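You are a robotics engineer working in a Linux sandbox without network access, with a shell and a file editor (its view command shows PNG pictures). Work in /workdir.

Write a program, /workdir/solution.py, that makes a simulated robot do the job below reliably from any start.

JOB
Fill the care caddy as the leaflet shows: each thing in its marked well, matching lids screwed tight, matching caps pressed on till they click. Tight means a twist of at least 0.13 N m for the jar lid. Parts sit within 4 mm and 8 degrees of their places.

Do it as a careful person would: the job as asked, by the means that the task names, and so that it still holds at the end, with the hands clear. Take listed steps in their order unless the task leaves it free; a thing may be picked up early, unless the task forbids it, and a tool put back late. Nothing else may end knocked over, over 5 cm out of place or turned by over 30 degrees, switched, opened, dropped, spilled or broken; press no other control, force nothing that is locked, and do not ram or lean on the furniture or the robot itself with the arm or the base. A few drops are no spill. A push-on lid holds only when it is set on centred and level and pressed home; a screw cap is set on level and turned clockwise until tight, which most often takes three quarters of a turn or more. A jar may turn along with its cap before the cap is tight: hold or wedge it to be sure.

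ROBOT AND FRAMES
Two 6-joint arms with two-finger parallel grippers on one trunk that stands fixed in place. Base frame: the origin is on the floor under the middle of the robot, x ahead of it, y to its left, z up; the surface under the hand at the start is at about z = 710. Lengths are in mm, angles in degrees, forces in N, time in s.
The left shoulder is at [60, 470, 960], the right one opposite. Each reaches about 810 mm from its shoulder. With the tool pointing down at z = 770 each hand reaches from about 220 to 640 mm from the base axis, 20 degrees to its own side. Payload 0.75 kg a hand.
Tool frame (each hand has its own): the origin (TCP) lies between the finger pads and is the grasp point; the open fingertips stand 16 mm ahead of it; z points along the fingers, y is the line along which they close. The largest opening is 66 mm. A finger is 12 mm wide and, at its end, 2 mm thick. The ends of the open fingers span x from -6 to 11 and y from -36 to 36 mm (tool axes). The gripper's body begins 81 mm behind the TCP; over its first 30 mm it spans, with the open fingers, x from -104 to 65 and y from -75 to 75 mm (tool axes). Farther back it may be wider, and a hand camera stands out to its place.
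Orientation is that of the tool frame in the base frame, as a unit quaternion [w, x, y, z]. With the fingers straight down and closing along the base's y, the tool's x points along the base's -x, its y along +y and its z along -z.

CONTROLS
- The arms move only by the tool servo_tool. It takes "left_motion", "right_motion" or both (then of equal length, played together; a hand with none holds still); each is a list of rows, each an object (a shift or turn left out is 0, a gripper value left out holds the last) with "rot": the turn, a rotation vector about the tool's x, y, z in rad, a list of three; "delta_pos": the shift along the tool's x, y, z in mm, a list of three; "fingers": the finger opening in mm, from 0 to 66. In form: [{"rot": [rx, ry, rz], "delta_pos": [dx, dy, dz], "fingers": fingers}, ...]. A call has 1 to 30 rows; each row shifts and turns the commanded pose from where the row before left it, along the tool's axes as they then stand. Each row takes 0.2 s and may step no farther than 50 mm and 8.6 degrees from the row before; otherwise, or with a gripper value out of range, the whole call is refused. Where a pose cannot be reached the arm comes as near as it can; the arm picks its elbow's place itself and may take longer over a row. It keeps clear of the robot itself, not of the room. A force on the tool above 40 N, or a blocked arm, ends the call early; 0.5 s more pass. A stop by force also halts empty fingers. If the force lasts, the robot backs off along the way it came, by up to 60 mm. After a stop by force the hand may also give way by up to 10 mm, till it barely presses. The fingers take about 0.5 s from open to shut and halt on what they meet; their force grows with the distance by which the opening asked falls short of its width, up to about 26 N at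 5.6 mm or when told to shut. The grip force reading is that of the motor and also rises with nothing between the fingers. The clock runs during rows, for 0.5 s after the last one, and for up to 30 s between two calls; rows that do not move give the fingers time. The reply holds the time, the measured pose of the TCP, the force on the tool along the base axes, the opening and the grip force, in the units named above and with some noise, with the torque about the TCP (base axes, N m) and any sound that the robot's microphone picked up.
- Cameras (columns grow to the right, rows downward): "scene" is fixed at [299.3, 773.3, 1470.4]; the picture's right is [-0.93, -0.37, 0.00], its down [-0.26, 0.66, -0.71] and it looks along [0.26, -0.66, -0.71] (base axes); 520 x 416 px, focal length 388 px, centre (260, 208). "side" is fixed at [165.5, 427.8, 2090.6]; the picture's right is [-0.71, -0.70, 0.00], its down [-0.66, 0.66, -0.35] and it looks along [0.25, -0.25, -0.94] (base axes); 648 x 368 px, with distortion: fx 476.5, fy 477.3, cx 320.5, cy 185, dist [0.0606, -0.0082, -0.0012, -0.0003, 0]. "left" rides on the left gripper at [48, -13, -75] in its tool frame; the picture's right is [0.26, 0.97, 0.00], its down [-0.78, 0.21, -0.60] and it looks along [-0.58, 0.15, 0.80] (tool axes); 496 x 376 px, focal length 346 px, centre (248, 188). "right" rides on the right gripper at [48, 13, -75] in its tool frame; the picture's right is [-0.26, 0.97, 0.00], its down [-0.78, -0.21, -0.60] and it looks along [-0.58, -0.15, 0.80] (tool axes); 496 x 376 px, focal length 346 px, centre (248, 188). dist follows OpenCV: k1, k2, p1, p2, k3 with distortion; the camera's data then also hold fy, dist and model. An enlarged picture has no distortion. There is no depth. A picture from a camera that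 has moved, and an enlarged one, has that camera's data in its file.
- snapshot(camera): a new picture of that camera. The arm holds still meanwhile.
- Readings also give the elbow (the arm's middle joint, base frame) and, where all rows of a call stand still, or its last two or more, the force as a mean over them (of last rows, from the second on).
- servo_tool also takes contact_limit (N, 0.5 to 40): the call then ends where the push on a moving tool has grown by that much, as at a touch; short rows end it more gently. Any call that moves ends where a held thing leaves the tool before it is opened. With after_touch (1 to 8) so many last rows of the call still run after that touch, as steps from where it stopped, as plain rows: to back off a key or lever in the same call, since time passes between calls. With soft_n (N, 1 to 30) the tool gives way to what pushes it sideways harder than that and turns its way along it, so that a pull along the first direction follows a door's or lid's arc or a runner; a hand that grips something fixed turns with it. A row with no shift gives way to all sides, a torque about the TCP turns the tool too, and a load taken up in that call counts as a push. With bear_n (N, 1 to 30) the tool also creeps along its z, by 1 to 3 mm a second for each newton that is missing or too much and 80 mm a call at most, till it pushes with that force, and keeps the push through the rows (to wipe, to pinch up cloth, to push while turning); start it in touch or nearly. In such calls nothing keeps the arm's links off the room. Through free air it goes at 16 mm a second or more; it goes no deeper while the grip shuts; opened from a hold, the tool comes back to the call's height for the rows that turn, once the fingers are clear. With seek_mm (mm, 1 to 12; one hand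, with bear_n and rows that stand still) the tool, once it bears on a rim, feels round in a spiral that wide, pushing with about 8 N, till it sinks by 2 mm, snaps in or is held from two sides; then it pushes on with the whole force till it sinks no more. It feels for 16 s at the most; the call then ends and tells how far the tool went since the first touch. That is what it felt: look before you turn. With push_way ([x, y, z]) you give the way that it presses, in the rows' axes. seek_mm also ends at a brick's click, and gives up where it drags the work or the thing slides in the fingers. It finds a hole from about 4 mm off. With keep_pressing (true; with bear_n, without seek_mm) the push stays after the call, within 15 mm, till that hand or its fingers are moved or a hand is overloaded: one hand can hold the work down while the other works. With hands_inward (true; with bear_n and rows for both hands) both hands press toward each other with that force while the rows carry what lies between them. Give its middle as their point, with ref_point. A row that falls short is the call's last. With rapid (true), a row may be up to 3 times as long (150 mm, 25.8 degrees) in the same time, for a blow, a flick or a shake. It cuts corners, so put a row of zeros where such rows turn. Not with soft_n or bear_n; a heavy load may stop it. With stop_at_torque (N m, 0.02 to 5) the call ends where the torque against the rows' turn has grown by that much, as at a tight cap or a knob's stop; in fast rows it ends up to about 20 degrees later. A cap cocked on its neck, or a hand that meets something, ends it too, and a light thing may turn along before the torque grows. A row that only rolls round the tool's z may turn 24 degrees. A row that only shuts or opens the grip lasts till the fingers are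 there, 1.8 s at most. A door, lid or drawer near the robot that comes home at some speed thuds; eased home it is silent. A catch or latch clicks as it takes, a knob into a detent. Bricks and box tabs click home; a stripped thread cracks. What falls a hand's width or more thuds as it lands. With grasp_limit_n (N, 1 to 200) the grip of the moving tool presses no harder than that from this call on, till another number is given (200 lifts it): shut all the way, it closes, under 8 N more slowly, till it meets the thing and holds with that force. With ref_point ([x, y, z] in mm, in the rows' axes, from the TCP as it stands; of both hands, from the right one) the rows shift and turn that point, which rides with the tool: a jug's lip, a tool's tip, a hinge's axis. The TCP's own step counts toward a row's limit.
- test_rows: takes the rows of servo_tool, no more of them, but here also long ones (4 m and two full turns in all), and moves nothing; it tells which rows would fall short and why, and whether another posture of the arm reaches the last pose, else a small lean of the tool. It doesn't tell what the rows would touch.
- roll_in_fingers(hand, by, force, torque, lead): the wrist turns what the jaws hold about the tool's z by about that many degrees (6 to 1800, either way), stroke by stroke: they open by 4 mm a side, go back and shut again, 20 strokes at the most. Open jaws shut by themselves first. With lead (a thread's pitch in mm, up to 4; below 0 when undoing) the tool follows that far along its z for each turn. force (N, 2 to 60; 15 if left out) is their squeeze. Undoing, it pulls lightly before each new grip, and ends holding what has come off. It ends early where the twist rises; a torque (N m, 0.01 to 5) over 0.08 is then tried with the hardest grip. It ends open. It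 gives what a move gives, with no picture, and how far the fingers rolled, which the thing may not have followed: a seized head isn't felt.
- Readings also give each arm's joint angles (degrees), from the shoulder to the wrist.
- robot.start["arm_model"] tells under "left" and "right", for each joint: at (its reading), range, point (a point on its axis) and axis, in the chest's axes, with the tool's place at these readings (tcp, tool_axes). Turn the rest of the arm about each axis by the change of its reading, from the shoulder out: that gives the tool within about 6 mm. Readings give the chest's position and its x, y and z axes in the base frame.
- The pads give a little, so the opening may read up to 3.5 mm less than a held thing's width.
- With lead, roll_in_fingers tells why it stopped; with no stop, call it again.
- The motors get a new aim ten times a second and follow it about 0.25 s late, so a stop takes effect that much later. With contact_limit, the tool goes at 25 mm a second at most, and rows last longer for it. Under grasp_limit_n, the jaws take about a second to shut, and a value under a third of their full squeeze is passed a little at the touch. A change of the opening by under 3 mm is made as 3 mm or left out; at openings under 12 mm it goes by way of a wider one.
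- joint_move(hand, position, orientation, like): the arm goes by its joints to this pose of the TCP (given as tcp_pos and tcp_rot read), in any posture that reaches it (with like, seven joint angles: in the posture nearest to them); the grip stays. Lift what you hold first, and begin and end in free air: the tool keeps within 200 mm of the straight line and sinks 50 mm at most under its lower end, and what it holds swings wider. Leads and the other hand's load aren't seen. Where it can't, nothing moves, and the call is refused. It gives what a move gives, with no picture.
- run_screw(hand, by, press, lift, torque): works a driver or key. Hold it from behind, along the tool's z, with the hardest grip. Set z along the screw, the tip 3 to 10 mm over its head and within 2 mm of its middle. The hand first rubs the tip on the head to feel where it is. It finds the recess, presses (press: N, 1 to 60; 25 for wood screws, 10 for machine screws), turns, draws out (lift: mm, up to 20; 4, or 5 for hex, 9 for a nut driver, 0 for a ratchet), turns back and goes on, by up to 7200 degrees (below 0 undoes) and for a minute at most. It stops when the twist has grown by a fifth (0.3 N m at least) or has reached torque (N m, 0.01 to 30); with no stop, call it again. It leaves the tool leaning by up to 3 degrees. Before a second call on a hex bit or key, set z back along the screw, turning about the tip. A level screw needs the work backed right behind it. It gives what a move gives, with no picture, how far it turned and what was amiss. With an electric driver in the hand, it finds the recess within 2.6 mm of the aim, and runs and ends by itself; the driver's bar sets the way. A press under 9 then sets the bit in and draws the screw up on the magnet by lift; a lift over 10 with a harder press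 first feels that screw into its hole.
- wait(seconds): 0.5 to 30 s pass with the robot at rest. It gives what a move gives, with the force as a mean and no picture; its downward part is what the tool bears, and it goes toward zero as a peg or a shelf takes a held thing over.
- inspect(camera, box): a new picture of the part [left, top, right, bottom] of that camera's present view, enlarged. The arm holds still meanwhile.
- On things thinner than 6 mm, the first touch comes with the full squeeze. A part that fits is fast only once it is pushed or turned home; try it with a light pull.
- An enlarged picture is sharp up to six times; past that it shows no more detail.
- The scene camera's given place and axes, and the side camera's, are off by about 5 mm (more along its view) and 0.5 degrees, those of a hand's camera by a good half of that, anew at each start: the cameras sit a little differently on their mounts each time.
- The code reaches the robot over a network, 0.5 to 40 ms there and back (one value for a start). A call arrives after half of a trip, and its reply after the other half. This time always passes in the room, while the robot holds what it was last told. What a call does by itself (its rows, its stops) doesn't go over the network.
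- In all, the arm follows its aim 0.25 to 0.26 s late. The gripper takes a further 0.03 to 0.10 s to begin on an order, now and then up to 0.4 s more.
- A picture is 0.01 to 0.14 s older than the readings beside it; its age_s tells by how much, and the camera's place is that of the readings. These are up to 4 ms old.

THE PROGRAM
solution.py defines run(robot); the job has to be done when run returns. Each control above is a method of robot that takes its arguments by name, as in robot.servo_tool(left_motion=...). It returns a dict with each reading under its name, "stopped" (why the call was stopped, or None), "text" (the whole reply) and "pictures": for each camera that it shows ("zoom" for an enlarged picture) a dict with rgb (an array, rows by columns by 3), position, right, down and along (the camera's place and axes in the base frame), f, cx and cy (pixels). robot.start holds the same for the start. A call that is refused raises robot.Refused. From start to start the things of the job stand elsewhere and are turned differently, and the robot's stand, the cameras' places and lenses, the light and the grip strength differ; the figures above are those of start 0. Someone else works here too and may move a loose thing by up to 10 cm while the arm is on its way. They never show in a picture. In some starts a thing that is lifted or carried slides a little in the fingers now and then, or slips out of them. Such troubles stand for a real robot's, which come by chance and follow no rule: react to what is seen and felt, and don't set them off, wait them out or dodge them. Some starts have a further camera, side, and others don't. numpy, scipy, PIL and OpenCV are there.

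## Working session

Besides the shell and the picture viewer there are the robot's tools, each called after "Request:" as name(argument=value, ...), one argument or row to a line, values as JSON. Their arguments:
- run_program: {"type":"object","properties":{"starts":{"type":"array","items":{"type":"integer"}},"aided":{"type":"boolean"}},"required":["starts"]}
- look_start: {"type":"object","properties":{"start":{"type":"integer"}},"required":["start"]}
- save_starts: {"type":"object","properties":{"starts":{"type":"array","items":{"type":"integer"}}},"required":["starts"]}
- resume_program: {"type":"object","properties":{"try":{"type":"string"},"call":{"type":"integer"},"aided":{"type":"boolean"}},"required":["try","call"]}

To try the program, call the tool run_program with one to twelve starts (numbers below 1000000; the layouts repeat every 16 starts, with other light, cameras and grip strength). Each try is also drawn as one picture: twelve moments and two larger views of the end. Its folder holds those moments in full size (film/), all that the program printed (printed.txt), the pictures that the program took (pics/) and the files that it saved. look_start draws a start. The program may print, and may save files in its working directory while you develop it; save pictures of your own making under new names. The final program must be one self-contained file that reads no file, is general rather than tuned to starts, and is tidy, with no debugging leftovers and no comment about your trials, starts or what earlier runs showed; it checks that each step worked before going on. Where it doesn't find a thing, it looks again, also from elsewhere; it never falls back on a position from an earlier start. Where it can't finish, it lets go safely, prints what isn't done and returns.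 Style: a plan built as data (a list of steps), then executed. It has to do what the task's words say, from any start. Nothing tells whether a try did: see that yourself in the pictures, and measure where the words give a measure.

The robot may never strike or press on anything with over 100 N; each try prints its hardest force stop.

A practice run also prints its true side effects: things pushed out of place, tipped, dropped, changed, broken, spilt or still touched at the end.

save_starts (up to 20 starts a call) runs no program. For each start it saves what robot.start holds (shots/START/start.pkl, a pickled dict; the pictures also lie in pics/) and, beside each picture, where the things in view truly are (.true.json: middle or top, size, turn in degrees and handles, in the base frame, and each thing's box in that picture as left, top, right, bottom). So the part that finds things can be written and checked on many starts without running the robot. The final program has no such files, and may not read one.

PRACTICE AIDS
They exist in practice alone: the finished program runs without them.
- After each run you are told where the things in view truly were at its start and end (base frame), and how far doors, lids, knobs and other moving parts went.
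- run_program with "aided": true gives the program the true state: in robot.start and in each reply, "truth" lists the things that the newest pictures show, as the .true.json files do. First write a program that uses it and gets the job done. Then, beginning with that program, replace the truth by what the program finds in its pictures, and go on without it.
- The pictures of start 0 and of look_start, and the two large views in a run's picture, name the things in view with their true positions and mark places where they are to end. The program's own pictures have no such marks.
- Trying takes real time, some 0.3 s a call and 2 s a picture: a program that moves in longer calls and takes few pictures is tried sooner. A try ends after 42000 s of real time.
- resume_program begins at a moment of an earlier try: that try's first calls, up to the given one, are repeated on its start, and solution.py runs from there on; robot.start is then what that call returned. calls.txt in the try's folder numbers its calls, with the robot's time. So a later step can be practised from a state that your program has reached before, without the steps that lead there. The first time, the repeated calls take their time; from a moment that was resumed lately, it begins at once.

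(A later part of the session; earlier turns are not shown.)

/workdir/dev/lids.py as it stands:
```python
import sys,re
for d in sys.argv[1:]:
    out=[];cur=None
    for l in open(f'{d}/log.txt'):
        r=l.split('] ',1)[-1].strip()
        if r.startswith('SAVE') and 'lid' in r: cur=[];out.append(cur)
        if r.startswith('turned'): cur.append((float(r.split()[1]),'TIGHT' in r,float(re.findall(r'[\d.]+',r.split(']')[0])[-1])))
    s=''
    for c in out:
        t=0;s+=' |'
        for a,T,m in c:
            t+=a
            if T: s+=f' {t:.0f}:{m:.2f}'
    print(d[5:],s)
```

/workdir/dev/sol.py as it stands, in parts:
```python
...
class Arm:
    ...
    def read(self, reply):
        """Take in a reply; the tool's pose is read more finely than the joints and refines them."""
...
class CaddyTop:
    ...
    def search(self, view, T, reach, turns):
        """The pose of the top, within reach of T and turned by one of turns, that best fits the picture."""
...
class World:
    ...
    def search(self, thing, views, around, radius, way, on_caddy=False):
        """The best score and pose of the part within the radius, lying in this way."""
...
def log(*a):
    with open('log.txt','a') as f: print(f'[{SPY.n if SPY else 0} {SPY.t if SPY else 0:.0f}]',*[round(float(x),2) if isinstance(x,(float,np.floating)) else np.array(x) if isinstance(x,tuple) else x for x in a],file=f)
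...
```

Request:
run_program(
  starts=[115,208,210,212,213,218,221,223],
)

```text
start 115: the program ran to its end; ended at 1734 s after 1310 calls; force stops 0; side effects: none; picture: runs/030_start115/film.png
truly, at the start (base frame, mm): care caddy middle [514.0, 50.0, 730.0], turned -90.0 degrees; cleaner bottle middle [617.0, 361.0, 763.0], turned -66.0 degrees; protector bottle middle [622.0, 291.0, 763.0], turned -83.0 degrees; freshener bottle middle [498.0, 535.0, 727.0], turned -176.0 degrees; paint dauber middle [617.0, -255.0, 755.0], turned 1.0 degrees; paint dauber middle [600.0, -165.0, 755.0], turned -90.0 degrees; paint dauber middle [600.0, -330.0, 755.0], turned -90.0 degrees; paint dauber middle [600.0, -220.0, 755.0], turned -90.0 degrees; soft sneaker brush middle [392.0, 276.0, 736.0], turned 65.0 degrees; medium sneaker brush middle [445.0, 491.0, 733.0], turned 89.0 degrees; stiff sneaker brush middle [411.0, 376.0, 736.0], turned 18.0 degrees; cream jar middle [538.0, -250.0, 738.0], turned -90.0 degrees; cream jar middle [507.0, -339.0, 738.0], turned -118.0 degrees; cream jar middle [354.0, -25.0, 737.0], turned -140.0 degrees; suede eraser middle [439.0, -423.0, 729.0], turned 94.0 degrees; spray cap middle [527.0, 420.0, 729.0], turned -90.0 degrees
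truly, at the end (base frame, mm): care caddy middle [514.0, 51.0, 730.0], turned -91.0 degrees; cleaner bottle middle [585.0, 178.0, 771.0], turned -44.0 degrees; protector bottle middle [584.0, 120.0, 771.0], turned -94.0 degrees; freshener bottle middle [584.0, 62.0, 771.0], turned 141.0 degrees; paint dauber middle [584.0, 13.0, 763.0], turned 6.0 degrees; paint dauber middle [583.0, -24.0, 763.0], turned -47.0 degrees; paint dauber middle [583.0, -60.0, 763.0], turned -62.0 degrees; paint dauber middle [583.0, -96.0, 763.0], turned -70.0 degrees; soft sneaker brush middle [525.0, 158.0, 744.0], turned -91.0 degrees; medium sneaker brush middle [522.0, 51.0, 744.0], turned -91.0 degrees; stiff sneaker brush middle [521.0, -57.0, 744.0], turned -91.0 degrees; cream jar middle [463.0, 173.0, 746.0], turned -3.0 degrees; cream jar middle [463.0, 99.0, 746.0], turned -3.0 degrees; cream jar middle [461.0, 25.0, 746.0], turned 177.0 degrees; suede eraser middle [461.0, -61.0, 743.0], turned 89.0 degrees; spray cap middle [585.0, 178.0, 811.0], turned -111.0 degrees
teal jar: the right arm was stopped: stopped in row 6 (right hand): the held thing left the tool; the commanded pose is now the measured one
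soft brush: the left arm was stopped: stopped in row 5 (left hand): the held thing left the tool; the commanded pose is now the measured one
The caddy is filled.

start 208: the program ran to its end; ended at 1512 s after 1146 calls; force stops 0; side effects: none; picture: runs/030_start208/film.png
truly, at the start (base frame, mm): care caddy middle [514.0, 50.0, 730.0], turned -90.0 degrees; cleaner bottle middle [594.0, 350.0, 763.0], turned -90.0 degrees; protector bottle middle [620.0, 262.0, 763.0], turned -124.0 degrees; freshener bottle middle [532.0, 365.0, 763.0], turned -152.0 degrees; paint dauber middle [600.0, -275.0, 755.0], turned -90.0 degrees; paint dauber middle [607.0, -181.0, 755.0], turned -156.0 degrees; paint dauber middle [600.0, -330.0, 755.0], turned -90.0 degrees; paint dauber middle [509.0, -378.0, 749.0], turned -8.0 degrees; soft sneaker brush middle [437.0, 252.0, 736.0], turned -3.0 degrees; medium sneaker brush middle [297.0, 307.0, 730.0], turned 123.0 degrees; stiff sneaker brush middle [393.0, 456.0, 736.0], turned -81.0 degrees; cream jar middle [538.0, -250.0, 738.0], turned -90.0 degrees; cream jar middle [538.0, -325.0, 738.0], turned -90.0 degrees; cream jar middle [270.0, -138.0, 732.0], turned -57.0 degrees; suede eraser middle [349.0, -260.0, 733.0], turned -147.0 degrees; spray cap middle [526.0, 441.0, 729.0], turned -143.0 degrees
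truly, at the end (base frame, mm): care caddy middle [515.0, 50.0, 730.0], turned -91.0 degrees; cleaner bottle middle [587.0, 177.0, 771.0], turned -103.0 degrees; protector bottle middle [586.0, 119.0, 771.0], turned -127.0 degrees; freshener bottle middle [586.0, 61.0, 771.0], turned -169.0 degrees; paint dauber middle [585.0, 12.0, 763.0], turned -10.0 degrees; paint dauber middle [585.0, -25.0, 763.0], turned -135.0 degrees; paint dauber middle [584.0, -60.0, 763.0], turned -63.0 degrees; paint dauber middle [583.0, -97.0, 763.0], turned 49.0 degrees; soft sneaker brush middle [526.0, 158.0, 744.0], turned -91.0 degrees; medium sneaker brush middle [525.0, 49.0, 744.0], turned -91.0 degrees; stiff sneaker brush middle [522.0, -59.0, 744.0], turned -91.0 degrees; cream jar middle [465.0, 173.0, 746.0], turned -4.0 degrees; cream jar middle [464.0, 99.0, 746.0], turned -94.0 degrees; cream jar middle [463.0, 25.0, 746.0], turned 176.0 degrees; suede eraser middle [462.0, -61.0, 743.0], turned -91.0 degrees; spray cap middle [587.0, 177.0, 811.0], turned -168.0 degrees
The caddy is filled.

start 210: the program ran to its end; ended at 1516 s after 1189 calls; force stops 0; side effects: none; picture: runs/030_start210/film.png
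truly, at the start (base frame, mm): care caddy middle [514.0, 0.0, 730.0], turned -90.0 degrees; cleaner bottle middle [594.0, 300.0, 763.0], turned -90.0 degrees; protector bottle middle [476.0, 297.0, 763.0], turned -121.0 degrees; freshener bottle middle [574.0, 352.0, 763.0], turned -172.0 degrees; paint dauber middle [600.0, -325.0, 755.0], turned -90.0 degrees; paint dauber middle [562.0, -215.0, 755.0], turned -179.0 degrees; paint dauber middle [600.0, -380.0, 755.0], turned -90.0 degrees; paint dauber middle [524.0, -247.0, 755.0], turned 20.0 degrees; soft sneaker brush middle [437.0, 230.0, 736.0], turned 0.0 degrees; medium sneaker brush middle [457.0, 419.0, 735.0], turned -27.0 degrees; stiff sneaker brush middle [319.0, 275.0, 730.0], turned -133.0 degrees; cream jar middle [538.0, -300.0, 738.0], turned -90.0 degrees; cream jar middle [508.0, -376.0, 738.0], turned -143.0 degrees; cream jar middle [355.0, -102.0, 736.0], turned -177.0 degrees; suede eraser middle [461.0, -270.0, 735.0], turned 180.0 degrees; spray cap middle [527.0, 370.0, 729.0], turned -90.0 degrees
truly, at the end (base frame, mm): care caddy middle [515.0, -1.0, 730.0], turned -91.0 degrees; cleaner bottle middle [587.0, 127.0, 771.0], turned -72.0 degrees; protector bottle middle [585.0, 69.0, 771.0], turned -178.0 degrees; freshener bottle middle [585.0, 11.0, 771.0], turned 109.0 degrees; paint dauber middle [585.0, -39.0, 763.0], turned -43.0 degrees; paint dauber middle [585.0, -75.0, 763.0], turned -173.0 degrees; paint dauber middle [584.0, -112.0, 763.0], turned -46.0 degrees; paint dauber middle [584.0, -147.0, 763.0], turned 39.0 degrees; soft sneaker brush middle [526.0, 107.0, 744.0], turned -90.0 degrees; medium sneaker brush middle [525.0, -1.0, 744.0], turned 89.0 degrees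; stiff sneaker brush middle [524.0, -108.0, 744.0], turned 89.0 degrees; cream jar middle [464.0, 122.0, 746.0], turned -94.0 degrees; cream jar middle [464.0, 48.0, 746.0], turned -3.0 degrees; cream jar middle [463.0, -26.0, 746.0], turned 86.0 degrees; suede eraser middle [461.0, -113.0, 743.0], turned -91.0 degrees; spray cap middle [587.0, 127.0, 811.0], turned -118.0 degrees
purple lid: the left arm cannot reach there
The caddy is filled.

start 212: the program ran to its end; ended at 2292 s after 1626 calls; force stops 0; side effects: none; picture: runs/030_start212/film.png
truly, at the start (base frame, mm): care caddy middle [514.0, 150.0, 730.0], turned -90.0 degrees; cleaner bottle middle [594.0, 450.0, 763.0], turned -90.0 degrees; protector bottle middle [620.0, 369.0, 763.0], turned 104.0 degrees; freshener bottle middle [594.0, 520.0, 763.0], turned -90.0 degrees; paint dauber middle [556.0, -65.0, 755.0], turned -104.0 degrees; paint dauber middle [600.0, -65.0, 755.0], turned -90.0 degrees; paint dauber middle [600.0, -230.0, 755.0], turned -90.0 degrees; paint dauber middle [600.0, -120.0, 755.0], turned -90.0 degrees; soft sneaker brush middle [398.0, 377.0, 736.0], turned 87.0 degrees; medium sneaker brush middle [388.0, 605.0, 723.0], turned 164.0 degrees; stiff sneaker brush middle [342.0, 487.0, 733.0], turned 123.0 degrees; cream jar middle [538.0, -150.0, 738.0], turned -90.0 degrees; cream jar middle [538.0, -225.0, 738.0], turned -90.0 degrees; cream jar middle [351.0, 74.0, 736.0], turned 11.0 degrees; suede eraser middle [494.0, -97.0, 735.0], turned 173.0 degrees; spray cap middle [520.0, 568.0, 727.0], turned -31.0 degrees
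truly, at the end (base frame, mm): care caddy middle [553.0, 144.0, 730.0], turned -99.0 degrees; cleaner bottle middle [644.0, 258.0, 771.0], turned 1.0 degrees; protector bottle middle [634.0, 201.0, 771.0], turned 93.0 degrees; freshener bottle middle [624.0, 144.0, 771.0], turned -121.0 degrees; paint dauber middle [616.0, 95.0, 763.0], turned 16.0 degrees; paint dauber middle [610.0, 59.0, 763.0], turned 100.0 degrees; paint dauber middle [604.0, 24.0, 763.0], turned 80.0 degrees; paint dauber middle [598.0, -11.0, 763.0], turned -115.0 degrees; soft sneaker brush middle [581.0, 248.0, 744.0], turned -99.0 degrees; medium sneaker brush middle [563.0, 143.0, 744.0], turned -99.0 degrees; stiff sneaker brush middle [546.0, 38.0, 745.0], turned 79.0 degrees; cream jar middle [522.0, 273.0, 746.0], turned -11.0 degrees; cream jar middle [510.0, 200.0, 746.0], turned -13.0 degrees; cream jar middle [498.0, 127.0, 746.0], turned -13.0 degrees; suede eraser middle [484.0, -182.0, 727.0], turned 174.0 degrees; spray cap middle [644.0, 258.0, 811.0], turned -143.0 degrees
teal lid: the left arm was stopped: stopped in row 17 (left hand): the held thing left the tool; the commanded pose is now the measured one
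teal lid: the left arm was stopped: stopped in row 13 (left hand): the held thing left the tool; the commanded pose is now the measured one
teal lid: the left arm was stopped: stopped in row 15 (left hand): the held thing left the tool; the commanded pose is now the measured one
teal lid: it does not sit in its place
teal lid: the left arm was stopped: stopped in row 13 (left hand): the held thing left the tool; the commanded pose is now the measured one
teal lid: it does not sit in its place
stiff brush: the suede eraser is not where it was
suede eraser: no hand can take it there
suede eraser: no hand can take it there
suede eraser: no hand can take it there
suede eraser: no hand can take it there
suede eraser: no hand can take it there
suede eraser: no hand can take it there
suede eraser: no hand can take it there
suede eraser: no hand can take it there
suede eraser: no hand can take it there
suede eraser: no hand can take it there
suede eraser: no hand can take it there
suede eraser: no hand can take it there
Not done: suede eraser

start 213: the program ran to its end; ended at 1816 s after 1342 calls; force stops 0; side effects: none; picture: runs/030_start213/film.png
truly, at the start (base frame, mm): care caddy middle [514.0, 150.0, 730.0], turned -90.0 degrees; cleaner bottle middle [594.0, 450.0, 763.0], turned -90.0 degrees; protector bottle middle [609.0, 375.0, 763.0], turned 114.0 degrees; freshener bottle middle [594.0, 520.0, 763.0], turned -90.0 degrees; paint dauber middle [600.0, -175.0, 755.0], turned -90.0 degrees; paint dauber middle [609.0, -76.0, 755.0], turned -141.0 degrees; paint dauber middle [600.0, -230.0, 755.0], turned -90.0 degrees; paint dauber middle [600.0, -120.0, 755.0], turned -90.0 degrees; soft sneaker brush middle [421.0, 375.0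, 736.0], turned 114.0 degrees; medium sneaker brush middle [397.0, 587.0, 733.0], turned 51.0 degrees; stiff sneaker brush middle [371.0, 463.0, 736.0], turned 152.0 degrees; cream jar middle [538.0, -150.0, 738.0], turned -90.0 degrees; cream jar middle [538.0, -225.0, 738.0], turned -90.0 degrees; cream jar middle [538.0, -75.0, 738.0], turned -90.0 degrees; suede eraser middle [395.0, -192.0, 735.0], turned 29.0 degrees; spray cap middle [527.0, 545.0, 729.0], turned -22.0 degrees
truly, at the end (base frame, mm): care caddy middle [516.0, 149.0, 730.0], turned -91.0 degrees; cleaner bottle middle [588.0, 276.0, 771.0], turned -105.0 degrees; protector bottle middle [586.0, 219.0, 771.0], turned 105.0 degrees; freshener bottle middle [586.0, 160.0, 771.0], turned -147.0 degrees; paint dauber middle [586.0, 111.0, 763.0], turned -27.0 degrees; paint dauber middle [586.0, 75.0, 763.0], turned -19.0 degrees; paint dauber middle [585.0, 39.0, 763.0], turned -10.0 degrees; paint dauber middle [584.0, 3.0, 763.0], turned -71.0 degrees; soft sneaker brush middle [526.0, 258.0, 744.0], turned 89.0 degrees; medium sneaker brush middle [525.0, 148.0, 744.0], turned -90.0 degrees; stiff sneaker brush middle [524.0, 40.0, 745.0], turned -90.0 degrees; cream jar middle [465.0, 272.0, 746.0], turned -4.0 degrees; cream jar middle [464.0, 198.0, 746.0], turned -4.0 degrees; cream jar middle [464.0, 124.0, 746.0], turned -4.0 degrees; suede eraser middle [463.0, 39.0, 743.0], turned -91.0 degrees; spray cap middle [588.0, 276.0, 811.0], turned -53.0 degrees
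medium brush: the fingers missed it
The caddy is filled.

start 218: the program ran to its end; ended at 1518 s after 1146 calls; force stops 0; side effects: none; picture: runs/030_start218/film.png
truly, at the start (base frame, mm): care caddy middle [514.0, 0.0, 730.0], turned -90.0 degrees; cleaner bottle middle [594.0, 300.0, 763.0], turned -90.0 degrees; protector bottle middle [607.0, 248.0, 763.0], turned -97.0 degrees; freshener bottle middle [594.0, 370.0, 763.0], turned -90.0 degrees; paint dauber middle [600.0, -325.0, 755.0], turned -90.0 degrees; paint dauber middle [588.0, -219.0, 755.0], turned 122.0 degrees; paint dauber middle [600.0, -380.0, 755.0], turned -90.0 degrees; paint dauber middle [600.0, -270.0, 755.0], turned -90.0 degrees; soft sneaker brush middle [441.0, 211.0, 736.0], turned -176.0 degrees; medium sneaker brush middle [448.0, 470.0, 730.0], turned -42.0 degrees; stiff sneaker brush middle [455.0, 350.0, 736.0], turned -51.0 degrees; cream jar middle [538.0, -300.0, 738.0], turned -90.0 degrees; cream jar middle [538.0, -375.0, 738.0], turned -90.0 degrees; cream jar middle [538.0, -225.0, 738.0], turned -90.0 degrees; suede eraser middle [436.0, -311.0, 735.0], turned -2.0 degrees; spray cap middle [527.0, 370.0, 729.0], turned -90.0 degrees
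truly, at the end (base frame, mm): care caddy middle [516.0, 1.0, 730.0], turned -90.0 degrees; cleaner bottle middle [587.0, 128.0, 771.0], turned -68.0 degrees; protector bottle middle [586.0, 70.0, 771.0], turned -85.0 degrees; freshener bottle middle [586.0, 12.0, 771.0], turned -27.0 degrees; paint dauber middle [586.0, -38.0, 763.0], turned -62.0 degrees; paint dauber middle [586.0, -73.0, 763.0], turned 152.0 degrees; paint dauber middle [585.0, -109.0, 763.0], turned -62.0 degrees; paint dauber middle [585.0, -145.0, 763.0], turned -58.0 degrees; soft sneaker brush middle [525.0, 110.0, 744.0], turned 90.0 degrees; medium sneaker brush middle [524.0, 0.0, 744.0], turned 89.0 degrees; stiff sneaker brush middle [524.0, -108.0, 744.0], turned -91.0 degrees; cream jar middle [465.0, 123.0, 746.0], turned -3.0 degrees; cream jar middle [464.0, 49.0, 746.0], turned -93.0 degrees; cream jar middle [463.0, -25.0, 746.0], turned -4.0 degrees; suede eraser middle [464.0, -110.0, 743.0], turned 90.0 degrees; spray cap middle [587.0, 128.0, 811.0], turned -101.0 degrees
The caddy is filled.

start 221: the program ran to its end; ended at 2074 s after 1574 calls; force stops 0; side effects: none; picture: runs/030_start221/film.png
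truly, at the start (base frame, mm): care caddy middle [564.0, 50.0, 730.0], turned -90.0 degrees; cleaner bottle middle [644.0, 350.0, 763.0], turned -90.0 degrees; protector bottle middle [673.0, 300.0, 763.0], turned 167.0 degrees; freshener bottle middle [644.0, 420.0, 763.0], turned -90.0 degrees; paint dauber middle [650.0, -275.0, 755.0], turned -90.0 degrees; paint dauber middle [659.0, -172.0, 755.0], turned -138.0 degrees; paint dauber middle [650.0, -330.0, 755.0], turned -90.0 degrees; paint dauber middle [591.0, -179.0, 755.0], turned -73.0 degrees; soft sneaker brush middle [456.0, 268.0, 736.0], turned -164.0 degrees; medium sneaker brush middle [449.0, 409.0, 736.0], turned 4.0 degrees; stiff sneaker brush middle [434.0, 501.0, 723.0], turned -11.0 degrees; cream jar middle [588.0, -250.0, 738.0], turned -90.0 degrees; cream jar middle [557.0, -347.0, 738.0], turned -159.0 degrees; cream jar middle [410.0, 5.0, 737.0], turned -41.0 degrees; suede eraser middle [407.0, -235.0, 733.0], turned 169.0 degrees; spray cap middle [411.0, 213.0, 727.0], turned -15.0 degrees
truly, at the end (base frame, mm): care caddy middle [524.0, 47.0, 730.0], turned -96.0 degrees; cleaner bottle middle [607.0, 166.0, 771.0], turned -106.0 degrees; protector bottle middle [602.0, 109.0, 771.0], turned 164.0 degrees; freshener bottle middle [596.0, 52.0, 771.0], turned -96.0 degrees; paint dauber middle [590.0, 2.0, 763.0], turned -54.0 degrees; paint dauber middle [587.0, -34.0, 763.0], turned -127.0 degrees; paint dauber middle [583.0, -70.0, 763.0], turned -67.0 degrees; paint dauber middle [579.0, -106.0, 763.0], turned -71.0 degrees; soft sneaker brush middle [544.0, 153.0, 744.0], turned 84.0 degrees; medium sneaker brush middle [533.0, 45.0, 744.0], turned 84.0 degrees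; stiff sneaker brush middle [523.0, -61.0, 744.0], turned 85.0 degrees; cream jar middle [485.0, 173.0, 746.0], turned -9.0 degrees; cream jar middle [478.0, 100.0, 746.0], turned -99.0 degrees; cream jar middle [470.0, 26.0, 746.0], turned 171.0 degrees; suede eraser middle [462.0, -59.0, 743.0], turned 84.0 degrees; spray cap middle [607.0, 166.0, 811.0], turned 138.0 degrees
yellow jar: the left arm was stopped: stopped in row 6 (left hand): the held thing left the tool; the commanded pose is now the measured one
yellow lid: it does not sit in its place
yellow lid: it does not sit in its place
stiff brush: the left arm was stopped: stopped in row 6 (left hand): the held thing left the tool; the commanded pose is now the measured one
stiff brush: the right arm was stopped: stopped in row 6 (right hand): the held thing left the tool; the commanded pose is now the measured one
stiff brush: the stiff brush is not where it was
The caddy is filled.

start 223: the program ran to its end; ended at 1520 s after 1146 calls; force stops 0; side effects: none; picture: runs/030_start223/film.png
truly, at the start (base frame, mm): care caddy middle [459.0, -94.0, 730.0], turned 4.0 degrees; cleaner bottle middle [520.0, 316.0, 763.0], turned 96.0 degrees; protector bottle middle [578.0, 150.0, 763.0], turned -7.0 degrees; freshener bottle middle [466.0, 429.0, 727.0], turned 180.0 degrees; paint dauber middle [600.0, -375.0, 755.0], turned -90.0 degrees; paint dauber middle [582.0, -241.0, 755.0], turned -176.0 degrees; paint dauber middle [600.0, -430.0, 755.0], turned -90.0 degrees; paint dauber middle [587.0, -301.0, 755.0], turned 58.0 degrees; soft sneaker brush middle [437.0, 180.0, 736.0], turned 0.0 degrees; medium sneaker brush middle [364.0, 333.0, 736.0], turned -146.0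 degrees; stiff sneaker brush middle [337.0, 264.0, 733.0], turned 5.0 degrees; cream jar middle [531.0, -334.0, 738.0], turned 166.0 degrees; cream jar middle [538.0, -425.0, 738.0], turned -90.0 degrees; cream jar middle [538.0, -275.0, 738.0], turned -90.0 degrees; suede eraser middle [392.0, -483.0, 732.0], turned -62.0 degrees; spray cap middle [594.0, 307.0, 729.0], turned -83.0 degrees
truly, at the end (base frame, mm): care caddy middle [460.0, -93.0, 730.0], turned 3.0 degrees; cleaner bottle middle [328.0, -31.0, 771.0], turned 55.0 degrees; protector bottle middle [386.0, -28.0, 771.0], turned -46.0 degrees; freshener bottle middle [444.0, -23.0, 771.0], turned 86.0 degrees; paint dauber middle [494.0, -20.0, 763.0], turned -37.0 degrees; paint dauber middle [530.0, -18.0, 763.0], turned -166.0 degrees; paint dauber middle [566.0, -16.0, 763.0], turned -36.0 degrees; paint dauber middle [602.0, -14.0, 763.0], turned 121.0 degrees; soft sneaker brush middle [352.0, -90.0, 744.0], turned -177.0 degrees; medium sneaker brush middle [460.0, -83.0, 744.0], turned 3.0 degrees; stiff sneaker brush middle [217.0, 12.0, 730.0], turned -93.0 degrees; cream jar middle [341.0, -152.0, 746.0], turned 90.0 degrees; cream jar middle [415.0, -147.0, 746.0], turned -90.0 degrees; cream jar middle [489.0, -143.0, 746.0], turned -90.0 degrees; suede eraser middle [574.0, -138.0, 743.0], turned 2.0 degrees; spray cap middle [328.0, -31.0, 811.0], turned -112.0 degrees
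stiff brush: no hand can take it there
stiff brush: no hand can take it there
stiff brush: no hand can take it there
stiff brush: no hand can take it there
stiff brush: no hand can take it there
stiff brush: no hand can take it there
stiff brush: no hand can take it there
stiff brush: no hand can take it there
stiff brush: no hand can take it there
stiff brush: no hand can take it there
stiff brush: no hand can take it there
stiff brush: no hand can take it there
Not done: stiff brush
```

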